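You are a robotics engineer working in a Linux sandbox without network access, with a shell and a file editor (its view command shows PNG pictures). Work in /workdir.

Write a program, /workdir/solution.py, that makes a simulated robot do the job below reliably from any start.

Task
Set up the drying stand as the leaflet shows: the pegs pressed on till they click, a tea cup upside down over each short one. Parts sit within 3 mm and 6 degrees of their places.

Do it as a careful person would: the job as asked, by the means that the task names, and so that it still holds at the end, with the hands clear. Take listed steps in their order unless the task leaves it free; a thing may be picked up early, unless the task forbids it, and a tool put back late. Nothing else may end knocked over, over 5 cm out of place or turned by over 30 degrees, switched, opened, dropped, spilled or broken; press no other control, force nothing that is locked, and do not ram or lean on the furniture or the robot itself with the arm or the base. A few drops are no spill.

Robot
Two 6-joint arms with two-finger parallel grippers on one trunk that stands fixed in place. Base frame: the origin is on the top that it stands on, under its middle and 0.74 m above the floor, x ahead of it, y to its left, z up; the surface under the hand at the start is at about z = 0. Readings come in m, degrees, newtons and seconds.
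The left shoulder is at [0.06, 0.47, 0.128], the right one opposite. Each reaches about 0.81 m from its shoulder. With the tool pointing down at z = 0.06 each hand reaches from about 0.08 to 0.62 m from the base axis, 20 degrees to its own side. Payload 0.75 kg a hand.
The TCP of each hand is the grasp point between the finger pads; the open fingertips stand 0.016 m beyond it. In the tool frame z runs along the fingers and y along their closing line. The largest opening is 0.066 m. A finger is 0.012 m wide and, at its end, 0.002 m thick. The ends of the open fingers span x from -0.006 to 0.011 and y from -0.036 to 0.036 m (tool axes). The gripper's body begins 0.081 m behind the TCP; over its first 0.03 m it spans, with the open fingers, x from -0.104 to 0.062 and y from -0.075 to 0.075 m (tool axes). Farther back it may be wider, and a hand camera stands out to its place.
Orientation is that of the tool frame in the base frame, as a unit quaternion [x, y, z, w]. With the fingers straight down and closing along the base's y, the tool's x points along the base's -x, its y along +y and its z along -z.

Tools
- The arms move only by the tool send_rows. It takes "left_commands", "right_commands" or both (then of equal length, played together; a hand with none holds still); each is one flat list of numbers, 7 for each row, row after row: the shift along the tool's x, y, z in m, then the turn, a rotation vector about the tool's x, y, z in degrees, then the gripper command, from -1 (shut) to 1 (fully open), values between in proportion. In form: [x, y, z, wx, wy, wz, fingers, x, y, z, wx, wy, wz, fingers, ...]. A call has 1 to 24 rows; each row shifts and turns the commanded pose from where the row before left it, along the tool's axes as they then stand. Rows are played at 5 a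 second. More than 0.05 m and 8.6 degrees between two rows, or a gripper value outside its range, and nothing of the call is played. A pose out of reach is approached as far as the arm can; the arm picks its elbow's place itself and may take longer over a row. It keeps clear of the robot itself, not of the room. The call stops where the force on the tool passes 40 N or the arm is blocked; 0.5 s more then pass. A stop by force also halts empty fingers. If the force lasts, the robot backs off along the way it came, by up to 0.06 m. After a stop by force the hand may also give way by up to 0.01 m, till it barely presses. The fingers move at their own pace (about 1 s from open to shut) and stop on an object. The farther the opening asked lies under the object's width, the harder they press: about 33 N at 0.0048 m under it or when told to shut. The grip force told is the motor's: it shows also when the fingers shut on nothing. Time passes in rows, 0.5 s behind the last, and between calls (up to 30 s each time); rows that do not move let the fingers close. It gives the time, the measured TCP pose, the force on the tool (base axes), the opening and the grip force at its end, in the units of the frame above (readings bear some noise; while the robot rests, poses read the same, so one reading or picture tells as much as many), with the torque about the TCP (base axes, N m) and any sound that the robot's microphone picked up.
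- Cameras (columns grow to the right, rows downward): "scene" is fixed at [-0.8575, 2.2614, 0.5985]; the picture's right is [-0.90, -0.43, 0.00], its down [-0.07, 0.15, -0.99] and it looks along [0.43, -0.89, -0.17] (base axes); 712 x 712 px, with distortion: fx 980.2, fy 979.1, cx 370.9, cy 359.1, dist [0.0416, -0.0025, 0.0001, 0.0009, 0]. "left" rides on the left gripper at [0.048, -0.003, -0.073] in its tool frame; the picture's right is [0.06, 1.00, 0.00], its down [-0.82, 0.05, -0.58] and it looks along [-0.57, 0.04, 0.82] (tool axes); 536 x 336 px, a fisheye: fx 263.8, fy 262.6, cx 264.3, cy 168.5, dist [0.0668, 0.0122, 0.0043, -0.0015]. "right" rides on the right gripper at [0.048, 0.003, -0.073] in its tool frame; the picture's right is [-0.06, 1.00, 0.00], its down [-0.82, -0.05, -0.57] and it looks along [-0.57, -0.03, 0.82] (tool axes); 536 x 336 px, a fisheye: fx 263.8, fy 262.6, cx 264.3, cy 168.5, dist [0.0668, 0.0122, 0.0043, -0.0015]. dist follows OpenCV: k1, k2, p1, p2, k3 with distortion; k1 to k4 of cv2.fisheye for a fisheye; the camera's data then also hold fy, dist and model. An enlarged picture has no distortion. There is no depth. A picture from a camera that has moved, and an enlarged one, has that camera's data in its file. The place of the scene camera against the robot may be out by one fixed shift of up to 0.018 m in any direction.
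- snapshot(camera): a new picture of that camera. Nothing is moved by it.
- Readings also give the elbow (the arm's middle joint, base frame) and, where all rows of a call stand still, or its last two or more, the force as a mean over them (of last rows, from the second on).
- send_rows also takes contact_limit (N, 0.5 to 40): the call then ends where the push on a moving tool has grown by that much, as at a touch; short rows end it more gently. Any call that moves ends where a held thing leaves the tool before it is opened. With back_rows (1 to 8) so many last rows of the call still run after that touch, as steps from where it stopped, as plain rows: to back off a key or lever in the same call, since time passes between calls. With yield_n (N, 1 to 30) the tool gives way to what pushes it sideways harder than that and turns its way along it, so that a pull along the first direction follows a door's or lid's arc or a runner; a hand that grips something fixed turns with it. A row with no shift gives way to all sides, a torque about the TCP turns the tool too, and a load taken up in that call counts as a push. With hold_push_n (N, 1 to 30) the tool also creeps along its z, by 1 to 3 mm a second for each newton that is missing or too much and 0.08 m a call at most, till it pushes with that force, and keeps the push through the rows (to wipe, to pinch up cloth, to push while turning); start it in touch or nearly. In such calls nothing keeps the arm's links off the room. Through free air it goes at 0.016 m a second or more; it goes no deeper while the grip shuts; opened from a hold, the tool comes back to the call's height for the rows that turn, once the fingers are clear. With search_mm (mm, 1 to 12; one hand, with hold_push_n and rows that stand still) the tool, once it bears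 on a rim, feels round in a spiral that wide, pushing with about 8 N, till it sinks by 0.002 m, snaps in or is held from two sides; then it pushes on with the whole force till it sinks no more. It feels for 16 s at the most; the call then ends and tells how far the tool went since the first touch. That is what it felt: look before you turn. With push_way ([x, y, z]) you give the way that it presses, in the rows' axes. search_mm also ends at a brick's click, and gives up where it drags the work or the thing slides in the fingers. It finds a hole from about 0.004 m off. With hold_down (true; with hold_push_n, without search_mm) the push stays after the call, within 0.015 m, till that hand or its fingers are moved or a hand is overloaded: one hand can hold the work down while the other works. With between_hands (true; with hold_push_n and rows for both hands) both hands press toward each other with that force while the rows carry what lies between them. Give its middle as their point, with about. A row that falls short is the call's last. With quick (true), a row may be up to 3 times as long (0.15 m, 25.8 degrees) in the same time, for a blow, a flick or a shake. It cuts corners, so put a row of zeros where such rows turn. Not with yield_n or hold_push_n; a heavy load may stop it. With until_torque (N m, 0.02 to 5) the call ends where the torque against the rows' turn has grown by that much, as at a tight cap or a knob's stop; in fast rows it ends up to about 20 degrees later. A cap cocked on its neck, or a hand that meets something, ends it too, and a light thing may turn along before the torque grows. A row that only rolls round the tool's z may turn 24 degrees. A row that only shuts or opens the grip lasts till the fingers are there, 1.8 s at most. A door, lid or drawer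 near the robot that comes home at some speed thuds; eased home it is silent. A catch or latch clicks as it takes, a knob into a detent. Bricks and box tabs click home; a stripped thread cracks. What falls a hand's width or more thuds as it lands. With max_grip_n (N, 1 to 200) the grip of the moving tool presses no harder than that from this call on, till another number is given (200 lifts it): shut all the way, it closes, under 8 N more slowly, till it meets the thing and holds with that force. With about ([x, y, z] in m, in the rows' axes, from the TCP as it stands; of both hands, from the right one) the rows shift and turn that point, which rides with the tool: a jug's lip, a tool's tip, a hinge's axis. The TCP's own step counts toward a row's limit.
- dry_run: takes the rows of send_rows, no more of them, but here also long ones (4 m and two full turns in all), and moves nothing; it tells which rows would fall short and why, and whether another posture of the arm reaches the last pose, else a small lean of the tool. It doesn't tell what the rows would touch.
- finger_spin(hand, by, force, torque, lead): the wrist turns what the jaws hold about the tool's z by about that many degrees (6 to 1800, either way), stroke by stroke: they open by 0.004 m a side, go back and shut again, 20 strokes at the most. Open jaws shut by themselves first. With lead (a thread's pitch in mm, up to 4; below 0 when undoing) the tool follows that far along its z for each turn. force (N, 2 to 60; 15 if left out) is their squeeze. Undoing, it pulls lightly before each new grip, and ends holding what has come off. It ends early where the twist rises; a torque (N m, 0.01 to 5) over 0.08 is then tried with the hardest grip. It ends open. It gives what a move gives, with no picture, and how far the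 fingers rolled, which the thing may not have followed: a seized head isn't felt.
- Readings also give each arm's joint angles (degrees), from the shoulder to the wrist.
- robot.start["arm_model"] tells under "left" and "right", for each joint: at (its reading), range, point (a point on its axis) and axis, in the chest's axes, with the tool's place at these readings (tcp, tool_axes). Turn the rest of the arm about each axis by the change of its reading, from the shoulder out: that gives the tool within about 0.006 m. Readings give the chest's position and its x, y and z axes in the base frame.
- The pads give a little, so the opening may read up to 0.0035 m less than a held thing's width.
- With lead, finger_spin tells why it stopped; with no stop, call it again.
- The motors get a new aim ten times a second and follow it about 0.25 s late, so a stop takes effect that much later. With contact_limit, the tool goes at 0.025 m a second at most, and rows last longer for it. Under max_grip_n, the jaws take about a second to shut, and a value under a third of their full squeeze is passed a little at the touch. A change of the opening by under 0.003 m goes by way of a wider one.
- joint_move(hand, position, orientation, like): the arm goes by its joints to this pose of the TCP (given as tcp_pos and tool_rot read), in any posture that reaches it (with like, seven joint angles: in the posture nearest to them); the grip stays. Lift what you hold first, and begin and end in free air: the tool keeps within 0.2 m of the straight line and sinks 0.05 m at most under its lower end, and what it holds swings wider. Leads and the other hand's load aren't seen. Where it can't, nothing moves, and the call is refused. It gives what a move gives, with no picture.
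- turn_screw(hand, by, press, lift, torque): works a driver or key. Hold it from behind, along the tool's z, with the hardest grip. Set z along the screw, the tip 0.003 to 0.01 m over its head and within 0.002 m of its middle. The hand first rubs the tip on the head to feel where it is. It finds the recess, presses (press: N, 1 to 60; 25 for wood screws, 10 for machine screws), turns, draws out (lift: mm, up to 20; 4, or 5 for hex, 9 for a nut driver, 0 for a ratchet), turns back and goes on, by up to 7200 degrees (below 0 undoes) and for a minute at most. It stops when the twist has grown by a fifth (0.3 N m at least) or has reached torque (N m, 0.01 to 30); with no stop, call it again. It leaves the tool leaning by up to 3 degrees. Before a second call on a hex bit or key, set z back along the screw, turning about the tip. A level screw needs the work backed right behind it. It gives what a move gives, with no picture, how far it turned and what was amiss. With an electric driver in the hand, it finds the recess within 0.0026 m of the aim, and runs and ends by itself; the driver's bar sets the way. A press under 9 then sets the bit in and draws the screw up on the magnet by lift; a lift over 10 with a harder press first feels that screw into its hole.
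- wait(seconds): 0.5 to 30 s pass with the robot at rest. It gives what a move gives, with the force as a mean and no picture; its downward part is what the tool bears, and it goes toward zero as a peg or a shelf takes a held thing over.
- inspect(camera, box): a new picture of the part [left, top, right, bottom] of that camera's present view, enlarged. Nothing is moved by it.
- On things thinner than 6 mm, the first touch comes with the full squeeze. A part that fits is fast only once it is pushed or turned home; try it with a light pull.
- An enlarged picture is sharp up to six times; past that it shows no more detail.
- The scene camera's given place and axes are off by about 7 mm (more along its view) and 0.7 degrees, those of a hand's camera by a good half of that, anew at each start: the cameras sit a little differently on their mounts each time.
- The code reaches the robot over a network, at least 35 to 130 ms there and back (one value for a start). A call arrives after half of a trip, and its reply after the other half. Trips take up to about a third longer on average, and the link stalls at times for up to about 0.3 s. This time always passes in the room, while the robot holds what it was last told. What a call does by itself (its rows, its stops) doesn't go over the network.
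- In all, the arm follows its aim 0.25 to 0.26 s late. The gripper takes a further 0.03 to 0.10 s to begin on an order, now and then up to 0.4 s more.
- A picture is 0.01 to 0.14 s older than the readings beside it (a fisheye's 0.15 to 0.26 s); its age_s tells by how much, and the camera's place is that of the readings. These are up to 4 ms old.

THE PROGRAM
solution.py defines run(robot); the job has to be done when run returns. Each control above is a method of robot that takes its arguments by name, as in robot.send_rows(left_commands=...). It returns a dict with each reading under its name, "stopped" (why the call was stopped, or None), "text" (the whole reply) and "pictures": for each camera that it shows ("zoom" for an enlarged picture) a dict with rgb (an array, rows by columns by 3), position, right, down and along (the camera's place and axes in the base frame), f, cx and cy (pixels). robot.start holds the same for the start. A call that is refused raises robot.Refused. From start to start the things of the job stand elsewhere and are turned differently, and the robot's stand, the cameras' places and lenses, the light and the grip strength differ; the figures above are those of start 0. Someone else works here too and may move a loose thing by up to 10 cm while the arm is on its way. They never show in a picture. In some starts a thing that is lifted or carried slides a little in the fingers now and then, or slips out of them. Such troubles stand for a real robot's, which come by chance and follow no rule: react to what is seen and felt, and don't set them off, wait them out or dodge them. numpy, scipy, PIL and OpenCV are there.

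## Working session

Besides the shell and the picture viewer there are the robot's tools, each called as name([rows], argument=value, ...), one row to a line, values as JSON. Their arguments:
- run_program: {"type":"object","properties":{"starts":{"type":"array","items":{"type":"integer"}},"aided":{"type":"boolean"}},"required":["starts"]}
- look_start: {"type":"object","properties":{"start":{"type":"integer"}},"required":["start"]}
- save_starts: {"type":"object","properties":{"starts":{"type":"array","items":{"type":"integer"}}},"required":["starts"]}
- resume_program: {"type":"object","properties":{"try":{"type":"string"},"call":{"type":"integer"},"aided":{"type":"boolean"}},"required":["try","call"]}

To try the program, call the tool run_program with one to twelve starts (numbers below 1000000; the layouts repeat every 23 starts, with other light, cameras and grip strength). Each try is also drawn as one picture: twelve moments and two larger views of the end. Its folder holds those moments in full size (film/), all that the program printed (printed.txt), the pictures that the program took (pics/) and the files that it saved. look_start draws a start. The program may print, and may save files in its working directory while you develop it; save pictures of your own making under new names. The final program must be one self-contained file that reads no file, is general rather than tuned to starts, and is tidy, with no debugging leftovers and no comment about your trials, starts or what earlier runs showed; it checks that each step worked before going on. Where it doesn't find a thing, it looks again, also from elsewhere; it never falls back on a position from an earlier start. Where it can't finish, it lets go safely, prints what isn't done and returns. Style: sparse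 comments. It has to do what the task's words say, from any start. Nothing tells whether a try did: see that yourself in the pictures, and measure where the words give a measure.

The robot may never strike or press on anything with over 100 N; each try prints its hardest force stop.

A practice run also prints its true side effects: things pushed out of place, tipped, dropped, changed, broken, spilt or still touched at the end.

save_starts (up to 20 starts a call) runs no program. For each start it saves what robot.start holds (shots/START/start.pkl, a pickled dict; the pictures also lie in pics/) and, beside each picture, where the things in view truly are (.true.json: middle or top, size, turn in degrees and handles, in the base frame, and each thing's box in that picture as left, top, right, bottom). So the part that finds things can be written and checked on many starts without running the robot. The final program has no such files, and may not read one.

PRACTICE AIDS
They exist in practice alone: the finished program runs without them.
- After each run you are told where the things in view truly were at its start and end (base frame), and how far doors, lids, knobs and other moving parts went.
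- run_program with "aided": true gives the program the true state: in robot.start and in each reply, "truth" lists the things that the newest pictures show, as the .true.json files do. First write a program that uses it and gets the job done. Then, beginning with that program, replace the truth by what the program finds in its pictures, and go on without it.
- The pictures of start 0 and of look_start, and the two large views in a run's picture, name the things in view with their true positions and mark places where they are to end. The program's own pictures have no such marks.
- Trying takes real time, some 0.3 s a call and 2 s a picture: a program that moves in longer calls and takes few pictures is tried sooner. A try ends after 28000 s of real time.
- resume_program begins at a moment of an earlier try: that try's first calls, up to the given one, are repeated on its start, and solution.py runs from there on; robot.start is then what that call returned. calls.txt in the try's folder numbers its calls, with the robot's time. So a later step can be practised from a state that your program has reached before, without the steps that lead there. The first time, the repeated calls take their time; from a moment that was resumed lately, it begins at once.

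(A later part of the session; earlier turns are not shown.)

```bash
cd /workdir && cp -r src tmp/src_031 && ls runs | tail -30 && wc -l src/*.py
```

```text
027_start139
027_start141
027_start143
027_start144
027_start145
027_start146
027_start147
029_start146
030_start0
030_start1
030_start10
030_start11
030_start13
030_start2
030_start21
030_start5
030_start6
030_start7
031_start0
031_start10
031_start14
031_start16
031_start2
031_start20
031_start21
031_start3
031_start4
031_start5
031_start6
031_start8
  131 src/10_geometry.py
  217 src/20_view.py
   38 src/25_hand.py
  103 src/30_slab.py
  117 src/40_calibration.py
  154 src/45_parts.py
   35 src/46_boxes.py
   87 src/47_finding.py
   91 src/48_room.py
  220 src/50_arm.py
  127 src/55_table.py
  201 src/60_plan.py
  230 src/65_errand.py
  161 src/70_job.py
 1912 total
```

```bash
cd /workdir && ls runs/031_start0 && grep -n -i "holder" runs/031_start0/printed.txt | head -60
```

```text
calls.txt
film
film.png
log.pkl
pics
printed.txt
rec.pkl
solution.py
state.pkl
states.pkl
trace.txt
7:MISSED spoon holder [-0.  -0.4  4.3  1.5  0.3  0.3] 
8:MISSED spoon holder [ 1.1  0.8 12.   0.7 -0.7  0.2] 
9:MISSED spoon holder [ 0.1  1.3 11.6  0.9 -0.4  0.2] 
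10:MISSED spoon holder [ 1.3  0.1 10.1  1.1 -0.4  0.1] 
```

```bash
cd /workdir && cat src/65_errand.py src/70_job.py
```

```text
# ------------------------------------------------------------ moving one part

# How far above its seat a part is clear of what receives it, and where it has to be in line with it.
CLEAR = {PEG: 0.012, TALL_PEG: 0.012, CUP: 0.048, HOOP: 0.008, HOLDER: 0.008, DIVIDER: 0.067}
ENTRY = {**CLEAR, CUP: 0.0, DIVIDER: 0.063}
STAND_DEPTH = 0.016
ALL_THE_WAY = 1.0
LOOK_OVER = 0.028
LIFT = 0.045
PRESS = 28.0
EMPTY = 0.0008
# How far a held part may be from a guess (y: the closing line, z: its own), how far to search, how much better it must fit.
FIRM = ((0.6 * MM, 0.2 * MM, 0.3 * MM, 0.2 * DEG, 0.5 * DEG), (2.5 * MM, 1.2 * MM), 0.0)
SLID = ((4 * MM, 0.3 * MM, 4 * MM, 0.2 * DEG, 0.6 * DEG), (7 * MM, 4 * MM, 2 * MM, 1.2 * MM), 0.1)
TURNED = ((4 * MM, 0.4 * MM, 4 * MM, 0.5 * DEG, 6 * DEG), SLID[1], 0.17)
GUESSES = [(0, 0, FIRM), (0, 0, SLID), (0.009, 0, SLID), (0, 0, TURNED),
           *((drop, pivot * DEG, TURNED) for drop in (0.002, 0.012) for pivot in (-14, 14))]
AIMS = [np.zeros(3)] * 2 + [rot_z(i * 144 * DEG)[:, 0] * (0.9 + 0.2 * i) * MM for i in range(5)]


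def fit_held(view, kind, grip, expected):
    """The pose of a held part, the share of its outline that fits, and whether it has slid or pivoted."""
    view.hidden = view.paint(kind.wires, expected, 1, view.hidden)
    closing, upright = view.tool.R[:, 1], expected.R[:, 2]
    middle, axes = Pose(grip.at), np.kron(np.eye(2), np.c_[np.cross(closing, upright), closing, upright])
    pieces = [piece - middle.p for piece in kind.pieces]
    twist = (2.5 if grip.turn else 0.5) * DEG
    best, score, count = None, -np.inf, 0
    for drop, pivot, (sigmas, reaches, margin) in GUESSES[:1] if grip.width < 0.01 else GUESSES:
        guess = (expected * middle).plus(np.r_[-UP * drop, closing * pivot])
        info = axes @ spread(*sigmas, twist) @ axes.T
        pose, _, [(fitting, in_sight)] = fit_part([view], pieces, kind.material, guess, info, reaches)
        share = fitting / max(in_sight, 1)
        if share - margin > score and fitting >= 1.1 * count:
            best, score, count = (pose * middle.inv(), share, margin > 0), share - margin, fitting
        if best[1] > 0.87:
            break
    return best


class Errand:
    def __init__(self, job, thing, move):
        self.job, self.table, self.thing, self.move = job, job.table, thing, move
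        self.arm, self.grip, self.kind = move.arm, move.grip, thing.kind
        self.held = self.gripped = self.origin = None

    def run(self, place):
        self.reach()
        if (self.grip, self.move.lean) in PRESSING:
            self.slide(self.move.target)
            return
        self.close_on(self.thing.pose)
        self.lift()
        if place is None:
            self.set_down(self.move.target)
        else:
            self.put(place)

    def check_grip(self):
        if not max(self.grip.width - 0.006, EMPTY) < self.arm.opening < self.grip.width + 0.002:
            raise Trouble("the %s is not between the fingers" % self.kind.name)

    def reach(self):
        """Brings the hand near the part and makes sure of where that is."""
        arm, thing, lean = self.arm, self.thing, self.move.lean
        arm.gap = gap_for(self.grip)
        self.job.travel(arm, backed_off(grasp_pose(self.move.source, self.grip, lean)))
        view = self.job.look(arm)
        thing.pose = self.move.source
        part, share, _ = self.table.refit([view], thing)
        if share < 0.45 or norm(part.p - thing.pose.p) > 0.008:
            raise Trouble("the %s is no longer where it was" % self.kind.name)
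        near = [t for t in self.table.things if t.place is None and t is not thing and norm(t.pose.p - part.p) < 0.18]
        if not self.job.just_surveyed and any(self.table.gone(view, t) for t in near):
            raise Trouble("a part near the %s has been moved" % self.kind.name)
        self.job.just_surveyed = False
        if self.kind is not DIVIDER or self.grip.turn:  # seen edge on, the divider's outline tells too little
            thing.pose = part if self.kind.period or part.tilt > TOPPLED else Pose(part.p, thing.pose.R)

    def close_on(self, part):
        arm, tool = self.arm, grasp_pose(part, self.grip, self.move.lean)
        arm.straight(tool.moved(z=MM))
        arm.align(Pose(), tool, 1.3 * MM)
        if arm.tool.p[2] > tool.p[2] + 2.5 * MM and arm.lower(Pose(), tool.moved(z=MM)) > 4 * MM:
            raise Trouble("the fingers met something at the " + self.kind.name)
        arm.fingers(0)
        self.check_grip()
        held = arm.tool.inv() * part
        self.held = self.gripped = held.moved(y=-held(self.grip.at)[1])
        self.origin = arm.tool * self.held

    def lift(self):
        """Lifts the part and makes sure of the grip before carrying it anywhere."""
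        arm = self.arm
        opening, squeeze = arm.opening, arm.squeeze
        arm.straight(arm.tool.moved(z=LIFT))
        if arm.squeeze < squeeze / 2:
            arm.fingers(0)
        if abs(arm.opening - opening) > 1.3 * MM:
            raise Trouble("the %s slipped as it was lifted" % self.kind.name)

    def measure(self):
        """Sees how the part sits in the hand, and returns the picture."""
        self.check_grip()
        view = self.job.look(self.arm)
        pose, share, slid = fit_held(view, self.kind, self.grip, view.tool * self.gripped)
        if share < 0.4:
            raise Trouble("the %s has shifted in the hand" % self.kind.name)
        self.thing.pose, self.held = pose, view.tool.inv() * pose
        if slid:
            self.gripped = self.held
        return view

    def hover(self, target, height):
        """Holds the part over the target; returns the picture from there and the target, turned to suit a round part."""
        self.job.travel(self.arm, target.moved(z=height) * self.held.inv(), self.thing, self.held)
        view = self.measure()
        if not self.kind.period:
            target = Pose(target.p, rot_z(self.thing.pose.minus(target)[5]) @ target.R)
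        tool = target * self.held.inv()
        room = room_for(self.arm, [tool], gap_for(self.grip), self.table.obstacles(self.thing))
        if self.arm.slack(tool) < -0.01 or room < -0.002:
            raise Trouble("the %s sits badly in the hand" % self.kind.name)
        return view, target

    def enter(self, seat):
        """Lets the part down into its seat; False where it doesn't get there."""
        arm, held, entry = self.arm, self.held, ENTRY[self.kind]
        arm.approach(held, seat.moved(z=max(entry - MM, 0)))
        self.check_grip()
        if self.kind in (PEG, TALL_PEG):
            with suppress(Trouble):
                arm.lower(held, seat.moved(z=-0.004), entry + 0.004, PRESS, "snap")
            return "snap" in arm.heard
        if self.kind is DIVIDER:
            return arm.lower(held, seat.moved(z=entry - 0.008), 0.008) < ENTERED and self.slide_home(seat)
        if self.kind is CUP:
            arm.lower(held, seat.moved(z=MM))
            arm.align(held, seat, 0.55 * MM)
        return arm.lower(held, seat.moved(z=0.3 * MM), entry) < ENTERED

    def slide_home(self, seat):
        """Follows the grooves down in stages; a divider that has slid in the fingers gets there early."""
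        for height in (0.04, 0.025, 0.012):
            self.arm.straight(seat.moved(z=height + 0.003) * self.held.inv(), 0.01)
            if self.arm.lower(self.held, seat.moved(z=height), ALL_THE_WAY, 2 * TOUCH) > ENTERED:
                return False
        return self.arm.lower(self.held, seat, ALL_THE_WAY) < 0.012

    def put(self, place):
        arm, thing, kind = self.arm, self.thing, self.kind
        seat = min(turns_of(kind, self.table.seat(kind, place)), key=lambda p: norm(p.minus(self.move.target)))
        for aim in AIMS:
            view, seat = self.hover(seat, CLEAR[kind] + LOOK_OVER)
            error, in_place = self.table.sight_slab(view, seat.p)
            if in_place is False:
                raise Trouble("the slab has been moved")
            if self.enter(seat.moved(*(error + aim))):
                break
            self.check_grip()
            arm.straight(arm.tool.moved(z=seat.p[2] + CLEAR[kind] + 0.012 - (arm.tool * self.held).p[2]))
        else:
            raise Trouble("the %s doesn't go into its place" % kind.name)
        thing.pose, thing.place = seat, place
        view = self.let_go()
        if kind not in (PEG, TALL_PEG):
            pose, share, in_sight = self.table.refit([view], thing)
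            if in_sight > 40 and share < 0.12:
                raise Trouble("the %s didn't stay in its place" % kind.name)
            thing.pose = pose.moved(*-self.table.sight_slab(view, seat.p)[0])
        if kind is CUP and norm(thing.pose.p - seat.p) > 1.8 * MM:
            thing.place = None

    def set_down(self, target):
        target = self.hover(target, LOOK_OVER)[1]
        self.arm.approach(self.held, target)
        self.arm.lower(self.held, target)
        self.leave_at(target)

    def slide(self, target):
        start, goal = (grasp_pose(pose, self.grip, self.move.lean).moved(z=-0.004) for pose in (self.thing.pose, target))
        self.arm.approach(Pose(), start, 0.012)
        self.arm.lower(Pose(), start)
        self.arm.follow(self.arm.line(start, goal, 0.012))
        self.leave_at(target)

    def leave_at(self, target):
        self.thing.pose = target if target.tilt > TOPPLED else standing(*target.p[:2], target.yaw)
        views = [self.let_go()]
        self.thing.pose, share, _ = self.table.refit(views, self.thing)
        if share < 0.45 or (self.kind is HOLDER and relief(views, self.thing.pose) < HOLLOW):
            raise Trouble("the %s didn't stay where it was set down" % self.kind.name)

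    def let_go(self):
        """Opens the hand and backs off; returns the picture from there."""
        arm = self.arm
        arm.relax()
        arm.fingers(gap_for(self.grip))
        self.held = None
        arm.straight(backed_off(arm.tool), still=2)
        return self.job.look(arm)

    def take_back(self):
        """Sets the part down where it was; the divider has to find the slot in its stand."""
        arm, held, origin = self.arm, self.held, self.origin
        self.thing.pose = origin
        if norm((arm.tool * held).p[:2] - origin.p[:2]) > 0.01:
            arm.straight(arm.at_height(arm.tool, arm.tool.p[2] + 0.015))
            self.job.travel(arm, origin.moved(z=LIFT) * held.inv(), self.thing, held)
        if self.kind is DIVIDER:
            for aim in AIMS[1:]:
                arm.approach(held, origin.moved(*aim[:2], STAND_DEPTH))
                if arm.lower(held, origin, STAND_DEPTH) < 0.01:
                    break
                arm.straight(arm.tool.moved(z=0.015))
        else:
            arm.lower(held, origin, ALL_THE_WAY)
        arm.relax()

    def give_up(self):
        """Takes a part that is still in the hand back to where it was, and clears the hand."""
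        arm = self.arm
        if self.held is not None and arm.opening > EMPTY and self.thing.place is None:
            with suppress(Trouble):
                self.take_back()
        arm.fingers(gap_for(self.grip))
        self.held = None
        arm.straight(arm.at_height(backed_off(arm.tool, 0.04), arm.tool.p[2] + 0.04))


# -------------------------------------------------------------------- the job

# Where the hands look from: x, y, z, heading, lean, roll.
LOOKS = {
    "right": [(0.34, -0.42, 0.16, 80, 30, 0), (0.46, -0.35, 0.27, 60, 30, -15), (0.37, -0.2, 0.19, 140, -20, 15),
              (0.4, -0.18, 0.18, 160, 30, 0), (0.33, -0.01, 0.26, 90, 30, 0), (0.23, 0.01, 0.16, 10, 30, 15),
              (0.25, -0.13, 0.17, -20, 30, 15), (0.29, -0.07, 0.19, -50, -20, -15), (0.24, -0.12, 0.19, -70, -20, 0),
              (0.3, -0.32, 0.26, -60, 30, 0), (0.41, -0.28, 0.24, -90, -10, 0), (0.28, -0.46, 0.3, -100, -20, 0),
              (0.31, -0.52, 0.28, 0, -20, 0), (0.46, -0.51, 0.28, 90, -20, 0)],
    "left": [(0.31, 0.24, 0.26, 30, -10, 0), (0.27, 0.11, 0.26, 30, -20, 0), (0.22, 0.09, 0.23, 0, 30, 0),
             (0.19, 0.01, 0.23, -10, -10, -15), (0.38, 0.12, 0.24, -70, 30, 15), (0.41, 0.08, 0.25, -80, 30, -15),
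             (0.37, 0.11, 0.24, -160, 30, 15), (0.33, 0.09, 0.22, 170, -20, -15), (0.21, 0.38, 0.28, -110, -20, 0),
             (0.42, 0.37, 0.28, -90, 0, 0)]}
LOOKS_AT_SLAB = 9
MORE_LOOKS = {
    "right": [(0.2, -0.27, 0.19, 150, -15, 0), (0.19, -0.14, 0.19, -150, -15, 0), (0.09, -0.25, 0.2, 110, -10, 0),
              (0.22, -0.3, 0.19, 0, 0, 0), (0.42, -0.52, 0.2, 0, 0, 0), (0.42, -0.46, 0.21, -70, 0, 0),
              (0.3, -0.46, 0.21, -115, 0, 0)],
    "left": [(0.19, 0.14, 0.22, 150, -15, 0), (0.2, 0.25, 0.24, -150, -15, 0), (0.09, 0.24, 0.22, -110, -10, 0),
             (0.39, 0.11, 0.22, 0, 0, 0), (0.43, 0.2, 0.24, 30, 0, 0), (0.3, 0.2, 0.24, 90, -10, 0)]}
PARK = {"left": Pose((0.3, 0.45, 0.31), tool_axes(0)), "right": Pose((0.3, -0.48, 0.26), tool_axes(0))}
ORDER = (PEG, CUP, HOOP, HOLDER, DIVIDER, TALL_PEG)
SPARE_TRIES = 4


def looks_at(point):
    """Looks at a point from all sides."""
    return [(*(point - 0.13 * rot_z(heading * DEG)[:, 0])[:2], 0.16, heading, 0, 0) for heading in range(0, 360, 45)]


class Job:
    def __init__(self, robot):
        self.robot = robot
        self.arms = [Arm(robot, hand) for hand in HANDS]
        self.table, self.gains = Table(), {}
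        self.tries = {kind: 2 * kind.count + SPARE_TRIES for kind in ORDER}
        self.just_surveyed = False

    def travel(self, arm, goal, carried=None, held=None):
        """Goes over everything on the table to a pose; an empty hand also over whatever may have been moved."""
        if not arm.synced:
            arm.sync()
        start, boxes = arm.tool, self.table.obstacles(carried)
        load = [held(carried.kind.points)] if carried else []
        gap = round(max(arm.opening, arm.gap) + 0.002, 3)

        def room(path, *more):
            return room_for(arm, [arm.kinematics.tool(q) for q in path], gap, np.vstack([boxes, *more]), load)
        wanted = min(0.015, room([arm.q, arm.joints(goal)]) - 0.002)
        best = (-np.inf, None)
        for z in max(start.p[2], goal.p[2]) + np.arange(0, 0.26, 0.02):
            up, down = arm.at_height(start, z), arm.at_height(goal, z)
            rise = arm.line(start, up) if z > start.p[2] + 0.003 else []
            sink = arm.line(down, goal) if z > goal.p[2] + 0.001 else []
            swing = arm.swing(up, down)
            over = room(swing) - wanted if len(swing) <= 6 else room(swing[1:-1], *([] if carried else ANYTHING)) - 0.02
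            score = min(over, room(rise[::2] + sink[::2]) - wanted)
            if score > best[0] + 0.001:
                best = (score, rise + swing + sink)
            if score >= 0:
                break
        arm.follow(best[1], still=2)
        off = arm.tool.minus(arm.kinematics.tool(best[1][-1]))
        if norm(off[:3]) > 0.02 or norm(off[3:]) > 3 * DEG:
            arm.halt("it ended off its path")

    def use(self, arm):
        """Parks the other arms."""
        for other in self.arms:
            if other is not arm and norm(other.tool.p - PARK[other.hand].p) > 0.03:
                self.travel(other, PARK[other.hand])

    def view(self, arm, picture, opening):
        return HandView(picture, self.gains[arm.hand], arm.hand, arm.kinematics, arm.kinematics.joints_of(picture), opening)

    def look(self, arm):
        return self.view(arm, self.robot.snapshot(camera=arm.hand)["pictures"][arm.hand], arm.opening)

    def look_round(self, arm, looks):
        arm.gap, boxes, pictures = FULL_OPENING, self.table.obstacles(), []
        for x, y, z, *angles in looks:
            tool = Pose((x, y, z), tool_axes(*np.multiply(angles, DEG)))
            if room_for(arm, [tool], FULL_OPENING, boxes) < 0.025:
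                tool = arm.at_height(tool, z + 0.025)
            if arm.slack(tool) > 0 and room_for(arm, [tool], FULL_OPENING, boxes) > 0.005:
                self.use(arm)
                self.travel(arm, tool)
                pictures.append(self.robot.snapshot(camera=arm.hand)["pictures"][arm.hand])
        if arm.hand not in self.gains:
            self.gains[arm.hand] = white_balance(pictures)
        return [self.view(arm, picture, FULL_OPENING) for picture in pictures]

    def survey(self):
        """Looks the whole table over, and from further places if something is still missing."""
        views = []
        for looks in (LOOKS, MORE_LOOKS):
            views += [view for arm in self.arms[::-1] for view in self.look_round(arm, looks[arm.hand])]
            self.use(None)
            slab_seen = self.table.locate_slab(views, {arm.hand: arm.kinematics for arm in self.arms})
            if slab_seen:
                self.table.update(views)
                if not any(map(self.table.missing, KINDS)):
                    break
        if not slab_seen:
            raise Trouble("the slab was not seen well enough")
        for holder in self.table.loose(HOLDER):
            if holder.pose.tilt > TOPPLED:
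                looks = looks_at(holder.pose(HOLDER.core))
                self.table.update(views + [view for arm in self.arms for view in self.look_round(arm, looks)])
        self.just_surveyed = True

    def inspect(self):
        """Looks the stand over once more."""
        views = self.look_round(self.arms[1], LOOKS["right"][:LOOKS_AT_SLAB])
        for thing in self.table.things:
            if thing.place is not None and not self.table.confirm(views, thing):
                raise Trouble("a %s is out of its place" % thing.kind.name)

    def advance(self, kind):
        if not self.table.loose(kind):
            self.tries[kind] //= 3
            raise Trouble("a %s has not been found" % kind.name)
        thing, move, place = plan(self.arms, self.table, kind)
        self.use(move.arm)
        errand = Errand(self, thing, move)
        try:
            errand.run(place)
        except Trouble:
            errand.give_up()
            raise

    def work(self):
        tries = self.tries
        surveyed = inspected = False
        for _ in range(sum(tries.values()) + SPARE_TRIES):
            try:
                if not surveyed:
                    self.survey()
                surveyed = True
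                kind = next((k for k in ORDER if self.table.vacant(k) and tries[k]), None)
                if kind:
                    tries[kind], inspected = tries[kind] - 1, False
                    self.advance(kind)
                elif inspected:
                    return
                else:
                    inspected = True
                    self.inspect()
            except Trouble as trouble:
                print("Looking again:", trouble)
                surveyed = False


def run(robot):
    job = Job(robot)
    job.work()
    with suppress(Trouble):
        job.use(None)
    undone = ["%d x %s" % (kind.count - len(job.table.filled(kind)), kind.name)
              for kind in ORDER if len(job.table.filled(kind)) < kind.count]
    print("Not in place: " + ", ".join(undone) if undone else "The drying stand is set up.")
```

```bash
cd /workdir && cat runs/031_start0/printed.txt; tail -120 runs/031_start0/trace.txt | cut -c1-220
```

```text
MISSED short peg [ 0.3  2.3 11.4  0.2 -0.8  0.1] 
MISSED short peg [ 1.8  1.2 14.9  0.4 -0.4  0.1] 
Looking again: the cup slipped as it was lifted
Looking again: the cup is no longer where it was
TOPPLE 90 0 cost 2.7 (array([ 0.28 , -0.42 ,  0.035]), array([ 0.91, -0.41,  0.  ]), 45)
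TOPPLE 180 0 cost 100.0 
MISSED spoon holder [-0.  -0.4  4.3  1.5  0.3  0.3] 
MISSED spoon holder [ 1.1  0.8 12.   0.7 -0.7  0.2] 
MISSED spoon holder [ 0.1  1.3 11.6  0.9 -0.4  0.2] 
MISSED spoon holder [ 1.3  0.1 10.1  1.1 -0.4  0.1] 
The drying stand is set up.
real 1335 s, cpu 30 s, 253 MB
 slab marks 74 of 46 [-0.1 -0.3 -0.3 -0.  -0.   0. ]
  slab error [0.1 0.3] True
   align [ 1.5 -1.7  6.1  1.  -0.7 -0.3] 1.1 N 
   align [ 0.9 -0.8  4.5  1.3 -0.7 -0.2] -1.3 N 
   align [-0.8  0.4  3.5  1.3 -0.3  0.2] -0.6 N 
   align [ 0.  -0.   2.5  1.8  0.1 -0.1] -0.5 N 
   align [ 0.   0.   2.3  2.   0.1 -0.1] -0.3 N 
   align [ 0.1  0.1  1.1  2.2  0.1 -0.2] -1.1 N 
   lower [ 0.1  0.1  7.8  2.2  0.1 -0.2] -1.1 N 
   lower [0.2 0.  5.4 2.  0.2 0. ] 3.5 N 
   lower [-0.  -0.4  4.   1.5  0.3  0.3] 7.6 N 
MISSED spoon holder [-0.  -0.4  4.3  1.5  0.3  0.3] 
  travel right [-0.4 -1.5 -1.3 -0.   0.  -0.1] 858.5
 inhand [-0.3  0.  -0.5  0.1 -0.3  0. ] [(49/75 52/74 53/75 52/73 52/74 50/74 53/76 39/72)] 0.0551
 slab marks 76 of 47 [-0.2 -0.2 -0.6 -0.1  0.  -0. ]
  slab error [0.2 0.4] True
   align [ 2.9  1.6  7.3  1.  -0.7 -0.2] -2.2 N 
   align [ 0.3 -0.3  5.8  0.1 -0.8  0.2] -2.8 N 
   align [ 0.7  0.6  5.4  0.5 -0.6  0.2] -2.0 N 
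   align [ 0.7  0.8  5.3  0.6 -0.6  0.1] -2.8 N 
   lower [ 0.7  0.8 12.   0.6 -0.6  0.1] -2.8 N 
   lower [ 1.1  0.8 11.7  0.7 -0.7  0.2] 13.8 N 
MISSED spoon holder [ 1.1  0.8 12.   0.7 -0.7  0.2] 
  travel right [ 1.   0.1  1.8  0.2 -0.1 -0. ] 866.9
 inhand [ 0.4 -0.1  0.3 -0.1  0.3  0.1] [(49/73 49/74 50/73 49/73 48/73 44/74 50/74 38/72)] 0.0551
 slab marks 73 of 44 [-0.1 -0.2 -0.5 -0.1  0.  -0. ]
  slab error [0.1 0.3] True
   align [ 1.4  1.4  7.3  1.1 -0.6 -0.1] -0.1 N 
   align [ 1.5  1.2  6.7  0.9 -0.7  0.2] -1.2 N 
   align [ 1.   1.   6.9  0.8 -1.   0.1] -1.0 N 
   align [-0.5  0.5  5.5  0.8 -0.6 -0.2] -2.3 N 
   align [ 0.2  1.2  5.2  1.  -0.6 -0.1] -3.0 N 
   lower [ 0.2  1.2 11.9  1.  -0.6 -0.1] -3.0 N 
   lower [ 0.1  1.3 11.3  0.9 -0.4  0.2] 13.2 N 
MISSED spoon holder [ 0.1  1.3 11.6  0.9 -0.4  0.2] 
  travel right [ 2.3  0.   2.8  0.6 -0.3 -0.1] 876.3
 inhand [-0.   0.1  0.3 -0.   0.5 -0.1] [(49/74 51/74 55/74 51/74 56/75 52/74 46/75 48/74)] 0.0551
 slab marks 68 of 40 [-0.2 -0.1 -0.4 -0.1 -0.  -0. ]
  slab error [0.2 0.3] True
   align [ 1.6  0.   5.5  1.  -0.6  0. ] -1.0 N 
   align [ 1.   0.4  4.9  0.8 -0.6  0.1] -2.8 N 
   align [ 0.9  0.3  4.7  0.8 -0.6  0.1] -2.8 N 
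   align [ 0.8  0.1  4.6  0.7 -0.6  0. ] -3.4 N 
   align [ 0.6  0.2  4.5  0.8 -0.6  0.2] -2.5 N 
   align [ 0.1  0.3  4.4  0.7 -0.5  0. ] -3.3 N 
   align [ 0.9  0.3  3.6  1.  -0.2  0.2] -2.8 N 
   align [ 0.9  0.1  3.5  0.9 -0.2  0.1] -3.4 N 
   lower [ 0.9  0.1 10.2  0.9 -0.2  0.1] -3.4 N 
   lower [ 1.3  0.1  9.8  1.1 -0.4  0.1] 9.4 N 
MISSED spoon holder [ 1.3  0.1 10.1  1.1 -0.4  0.1] 
  travel right [-0.9  1.9 -0.1 -0.1 -0.2  0.7] 888.6
 inhand [ 0.   0.  -0.1 -0.1  0.2 -0. ] [(53/73 52/74 55/74 50/73 48/72 50/73 53/73 38/70)] 0.0551
 slab marks 77 of 48 [-0.4 -0.1 -0.4 -0.1 -0.  -0. ]
  slab error [0.4 0.3] True
   align [ 3.4  0.6  8.5  1.  -0.6  0.1] 0.8 N 
   align [ 0.8  2.9  8.   1.2 -0.7  0.1] -0.5 N 
   align [-0.5 -0.6  6.6  0.1 -0.7 -0. ] -3.0 N 
   align [ 0.7  3.6  6.2  1.4 -0.6 -0.1] -4.1 N 
   align [ 1.2  1.1  5.7  0.5 -0.6  0.4] -4.4 N 
   align [ 1.  -0.5  5.8  0.2 -0.6 -0.1] -5.3 N 
   align [ 0.6  2.   5.9  0.9 -0.8 -0. ] -4.8 N 
   align [ 0.5  2.3  5.8  0.9 -0.9  0.1] -5.3 N 
   lower [ 0.5  2.3 12.5  0.9 -0.9  0.1] -5.3 N 
   lower [-0.7  0.8  5.6 -0.2 -0.3  0.1] -1.6 N 
   lower [-0.6  0.7  3.7 -0.3 -0.3  0.1] 3.4 N 
   lower [ 0.   0.7  3.2 -0.3 -0.7  0.1] 6.7 N 
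 entered [ 0.   0.7  3.5 -0.3 -0.7  0.1] 
 fingers 0.066 -> 0.0661
 refit spoon holder 0 1 [ 0.   0.   0.   0.   0.  -0.1] 0.77 103
 slab marks 122 of 86 [ 0.1 -0.3 -0.4 -0.1  0.  -0. ]
  slab error [-0.1  0.4] True
 PLAN divider right cost 0.0 lean 0 turn 0 [0.205 0.02  0.006] tilt 0 -> 0 [ 0.338 -0.2    0.023] 0 904.2
  travel right [-6.3 -0.6  2.8  0.2  0.7  1.3] 913.3
 refit divider None 1 [ 0.1 -0.7 -0.   0.   0.  -0.4] 0.96 141
 refit hoop None 1 [ 1.5 -0.  -0.   0.  -0.  -1.1] 0.81 43
   align [-3.2 -0.5  0.9 -0.3  0.3  0.6] 0.3 N 
   align [ 0.1  0.2 -1.9 -0.   0.2  0.1] -2.2 N 
 fingers 0.000 -> 0.0021
  travel right [-0.2  1.3  1.9  0.4 -0.1  0.7] 923.6
 inhand [-0.7  0.4  0.   0.1 -0.1  0.4] [(66/67)] 0.0021
 slab marks 38 of 19 [-0.3  0.5  0.1 -0.  -0.  -0.1]
  slab error [ 0.1 -0.5] None
   align [ 1.1  0.8 10.6  1.1 -0.8 -0.3] -22.4 N 
   align [ 0.2  0.1  9.8  0.9 -0.8 -0.1] -21.4 N 
   lower [ 0.2  0.1 16.8  0.9 -0.8 -0.1] -21.4 N 
   lower [-1.  -0.7  4.7 -0.3  0.6  0.2] 0.4 N 
   lower [-1.7 -0.9 -4.5 -1.   1.2  0.2] -3.9 N 
   lower [ 0.2  1.4  3.5  0.3 -0.1  0.2] -23.4 N 
   lower [-0.5  0.8  0.3  0.   0.1  0.2] -0.2 N 
   lower [-0.   1.2  1.6  0.   0.1  0.2] -3.3 N 
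   lower [-0.4  0.6 -0.4 -0.1  0.3  0.1] -2.7 N 
   lower [-0.4  0.5  1.9 -0.1  0.3  0.1] -3.8 N 
   lower [-0.4 -0.1 -0.6 -0.1  0.3 -0.1] -1.5 N 
   lower [-0.4 -0.1 11.4 -0.1  0.3 -0.1] -1.5 N 
   lower [-1.8 -0.4  6.6 -0.6  1.   0.1] -1.9 N 
   lower [-1.5 -0.2  1.  -0.6  1.1 -0. ] 0.7 N 
   lower [-1.   0.   0.7 -0.5  1.1 -0. ] 2.4 N 
   lower [-0.4  0.5  0.3 -0.3  0.9  0.1] 4.8 N 
 entered [-0.4  0.5  0.3 -0.3  0.9  0.1] 
 fingers 0.025 -> 0.0253
 refit divider 0 1 [-0.7  0.1  0.  -0.   0.3  0.1] 0.96 140
 slab marks 104 of 85 [-0.3  0.4 -0.3 -0.1 -0.1 -0.1]
  slab error [ 0.1 -0.2] True
  travel right [4.3 0.5 0.  0.5 0.1 0.4] 947.9
  travel right [ 2.9  1.2 -3.3  0.5  0.7  0.6] 951.9
  travel right [-1.4 -0.9  0.8 -0.3 -0.7 -0.1] 958.2
  travel right [ 0.3 -0.4 -1.1 -0.4 -0.   0.5] 961.8
  travel right [-4.2 -1.8  0.5 -0.1  0.1  0.2] 966.9
  travel right [-0.5 -1.8 -2.1  0.5 -0.  -0.1] 972.1
  travel right [ 1.7 -0.9 -1.2  0.3 -0.2 -0.2] 975.7
  travel right [-0.9 -1.3  0.2 -0.2  0.3  1.1] 980.1
  travel right [ 0.1 -0.3  0.3  0.5  0.1  0.3] 983.0
 refit cup 0 5 [-0.1  0.3 -0.2 -0.   0.  -3.6] 0.94 463
 refit cup 3 4 [-0.  -0.1  0.1 -0.1 -0.  -0.2] 0.80 344
 refit cup 1 3 [ 0.1  0.1  0.1 -0.  -0.1  0.5] 0.75 310
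 refit divider 0 7 [ 0.7 -0.   0.   0.1 -0.1  0. ] 0.58 941
 refit cup 2 5 [ 0.1  0.2  0.  -0.   0.   3.8] 0.68 569
 refit spoon holder 0 7 [ 0.4  0.3 -0.2  0.  -0.  -0.1] 0.64 808
  travel right [ 4.5 -0.6  2.9  0.1 -0.3 -0.2] 988.0
The drying stand is set up.
```

```bash
cd /workdir && cat runs/031_start5/printed.txt; grep -n "PLAN spoon\|MISSED spoon\|inhand\| entered\|refit spoon" runs/031_start5/trace.txt | tail -24 | cut -c1-200; echo; grep -n "PLAN spoon\|MISSED spoon\|inhand\| entered\|refit spoon" runs/031_start0/trace.txt | tail -24 | cut -c1-200; grep -n "ENTERED" src/*.py
```

```text
MISSED short peg [ 1.3  1.3 12.   0.5 -0.8  0.2] 
TOPPLE 90 0 cost 3.9 (array([ 0.44 , -0.44 ,  0.035]), array([ 0.59, -0.8 ,  0.  ]), 45)
MISSED spoon holder [ 0.6  0.4 10.1  0.  -0.2  0.2] 
MISSED spoon holder [ 0.5  0.8 10.2  0.7 -0.3  0.3] 
MISSED spoon holder [-0.6  1.4 10.5  1.3  0.2  0.1] 
MISSED spoon holder [ 1.6  1.4 10.8  1.8  0.1 -0.3] 
The drying stand is set up.
real 1101 s, cpu 25 s, 218 MB
258: entered [-0.2 -0.3  0.1  0.2 -0.  -0.2] 
266: refit spoon holder None 1 [-0.3  0.1 -0.  -0.   0.  -0.5] 1.00 38
271: inhand [ 0.1 -0.   0.3  0.1 -0.2  0. ] [(69/97 72/97 72/97 70/97 71/98 71/97 54/107 72/98)] 0.0485
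286: entered [ 0.3 -0.4 -0.3  0.1 -0.3  0.1] 
293: refit spoon holder None 1 [ 0.8  0.3 -0.   0.  -0.  -0.3] 0.99 94
298: inhand [-0.6  0.2  1.4 -0.   0.3  0. ] [(71/72)] 0.055
305: refit spoon holder None 1 [ 0.6  1.2 -0.   0.   0.  -0.9] 1.00 95
414: refit spoon holder None 7 [ 0.5  0.1 -0.1  0.   0.  -0.3] 0.98 980
420: PLAN spoon holder right cost 4.9 lean 45 turn 0 [ 0.419 -0.411  0.035] tilt 90 -> 0 [ 0.316 -0.22   0.02 ] 0 601.1
422: refit spoon holder None 1 [ 0.1  0.3  0.  -0.   0.  -0. ] 1.00 96
426: inhand [-2.6  0.1 -1.6  0.1  0.3 -0. ] [(40/72 43/73 50/74 45/72 47/74 47/74 19/80 36/71)] 0.0547
433:MISSED spoon holder [ 0.6  0.4 10.1  0.  -0.2  0.2] 
435: inhand [-0.2  0.  -0.1 -0.   0.2 -0. ] [(47/74 46/74 47/74 46/71 45/74 45/72 17/79 42/72)] 0.0547
442:MISSED spoon holder [ 0.5  0.8 10.2  0.7 -0.3  0.3] 
444: inhand [ 0.2 -0.1  0.3  0.   0.3  0.1] [(46/73 43/73 41/73 45/72 46/73 47/72 20/79 43/73)] 0.0547
457:MISSED spoon holder [-0.6  1.4 10.5  1.3  0.2  0.1] 
459: inhand [ 0.1  0.   0.1 -0.1  0.3 -0. ] [(45/73 46/73 46/71 46/72 48/71 44/71 20/78 44/72)] 0.0547
466:MISSED spoon holder [ 1.6  1.4 10.8  1.8  0.1 -0.3] 
468: inhand [ 0.   0.  -0.1  0.1 -0.  -0. ] [(42/73 43/72 43/73 45/73 44/73 44/73 11/77 45/73)] 0.0547
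476: entered [-0.6  0.4  2.4  0.1 -0.2  0.4] 
478: refit spoon holder 0 1 [-2.1 -0.2 -0.1 -0.   0.   0.3] 0.86 100
489: inhand [-0.4 -0.1 -0.2  0.1 -0.1 -0.1] [(76/86)] 0.035
511: entered [-0.5 -1.1  0.6 -0.7  0.6  0.1] 
530: refit spoon holder 0 6 [ 0.8  0.1  0.1 -0.1  0.1 -0.4] 0.59 765

436: entered [ 0.1  0.6  0.3  0.5 -0.5 -0.2] 
444: refit spoon holder None 1 [-0.5  0.2 -0.   0.   0.  -0.3] 0.88 51
450: inhand [ 0.   0.4 -0.  -0.   0.5  0. ] [(58/96 59/96 58/96 60/98 58/97 56/98 55/116 56/99)] 0.0478
463: entered [ 0.  -0.3  0.7  0.2 -0.5 -0.4] 
470: refit spoon holder None 1 [-0.7 -0.5 -0.  -0.  -0.  -0.6] 0.94 97
478: inhand [ 0.7  0.  -0.2  0.1  0.4  0.1] [(70/70)] 0.0553
486: refit spoon holder None 1 [ 1.2  0.3 -0.  -0.   0.  -0.7] 0.99 95
596: refit spoon holder None 7 [-0.1 -0.8 -0.2 -0.  -0.   0.2] 0.99 980
602: PLAN spoon holder right cost 4.7 lean 45 turn 0 [ 0.249 -0.406  0.035] tilt 90 -> 0 [ 0.338 -0.199  0.02 ] 0 825.9
604: refit spoon holder None 1 [-0.1  0.7 -0.  -0.   0.  -0.3] 0.97 93
611: inhand [-3.   0.2 -2.7  0.1  0.3  0.2] [(41/74 50/73 36/71 49/73 52/75 53/74 19/79 37/70)] 0.0551
623:MISSED spoon holder [-0.  -0.4  4.3  1.5  0.3  0.3] 
625: inhand [-0.3  0.  -0.5  0.1 -0.3  0. ] [(49/75 52/74 53/75 52/73 52/74 50/74 53/76 39/72)] 0.0551
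634:MISSED spoon holder [ 1.1  0.8 12.   0.7 -0.7  0.2] 
636: inhand [ 0.4 -0.1  0.3 -0.1  0.3  0.1] [(49/73 49/74 50/73 49/73 48/73 44/74 50/74 38/72)] 0.0551
646:MISSED spoon holder [ 0.1  1.3 11.6  0.9 -0.4  0.2] 
648: inhand [-0.   0.1  0.3 -0.   0.5 -0.1] [(49/74 51/74 55/74 51/74 56/75 52/74 46/75 48/74)] 0.0551
661:MISSED spoon holder [ 1.3  0.1 10.1  1.1 -0.4  0.1] 
663: inhand [ 0.   0.  -0.1 -0.1  0.2 -0. ] [(53/73 52/74 55/74 50/73 48/72 50/73 53/73 38/70)] 0.0551
678: entered [ 0.   0.7  3.5 -0.3 -0.7  0.1] 
680: refit spoon holder 0 1 [ 0.   0.   0.   0.   0.  -0.1] 0.77 103
691: inhand [-0.7  0.4  0.   0.1 -0.1  0.4] [(66/67)] 0.0021
710: entered [-0.4  0.5  0.3 -0.3  0.9  0.1] 
729: refit spoon holder 0 7 [ 0.4  0.3 -0.2  0.  -0.  -0.1] 0.64 808
src/50_arm.py:12:ENTERED = 0.0035
src/50_arm.py:186:            most = force if left < entry - ENTERED else TOUCH
src/65_errand.py:136:            return arm.lower(held, seat.moved(z=entry - 0.008), 0.008) < ENTERED and self.slide_home(seat)
src/65_errand.py:140:        return arm.lower(held, seat.moved(z=0.3 * MM), entry) < ENTERED
src/65_errand.py:146:            if self.arm.lower(self.held, seat.moved(z=height), ALL_THE_WAY, 2 * TOUCH) > ENTERED:
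```

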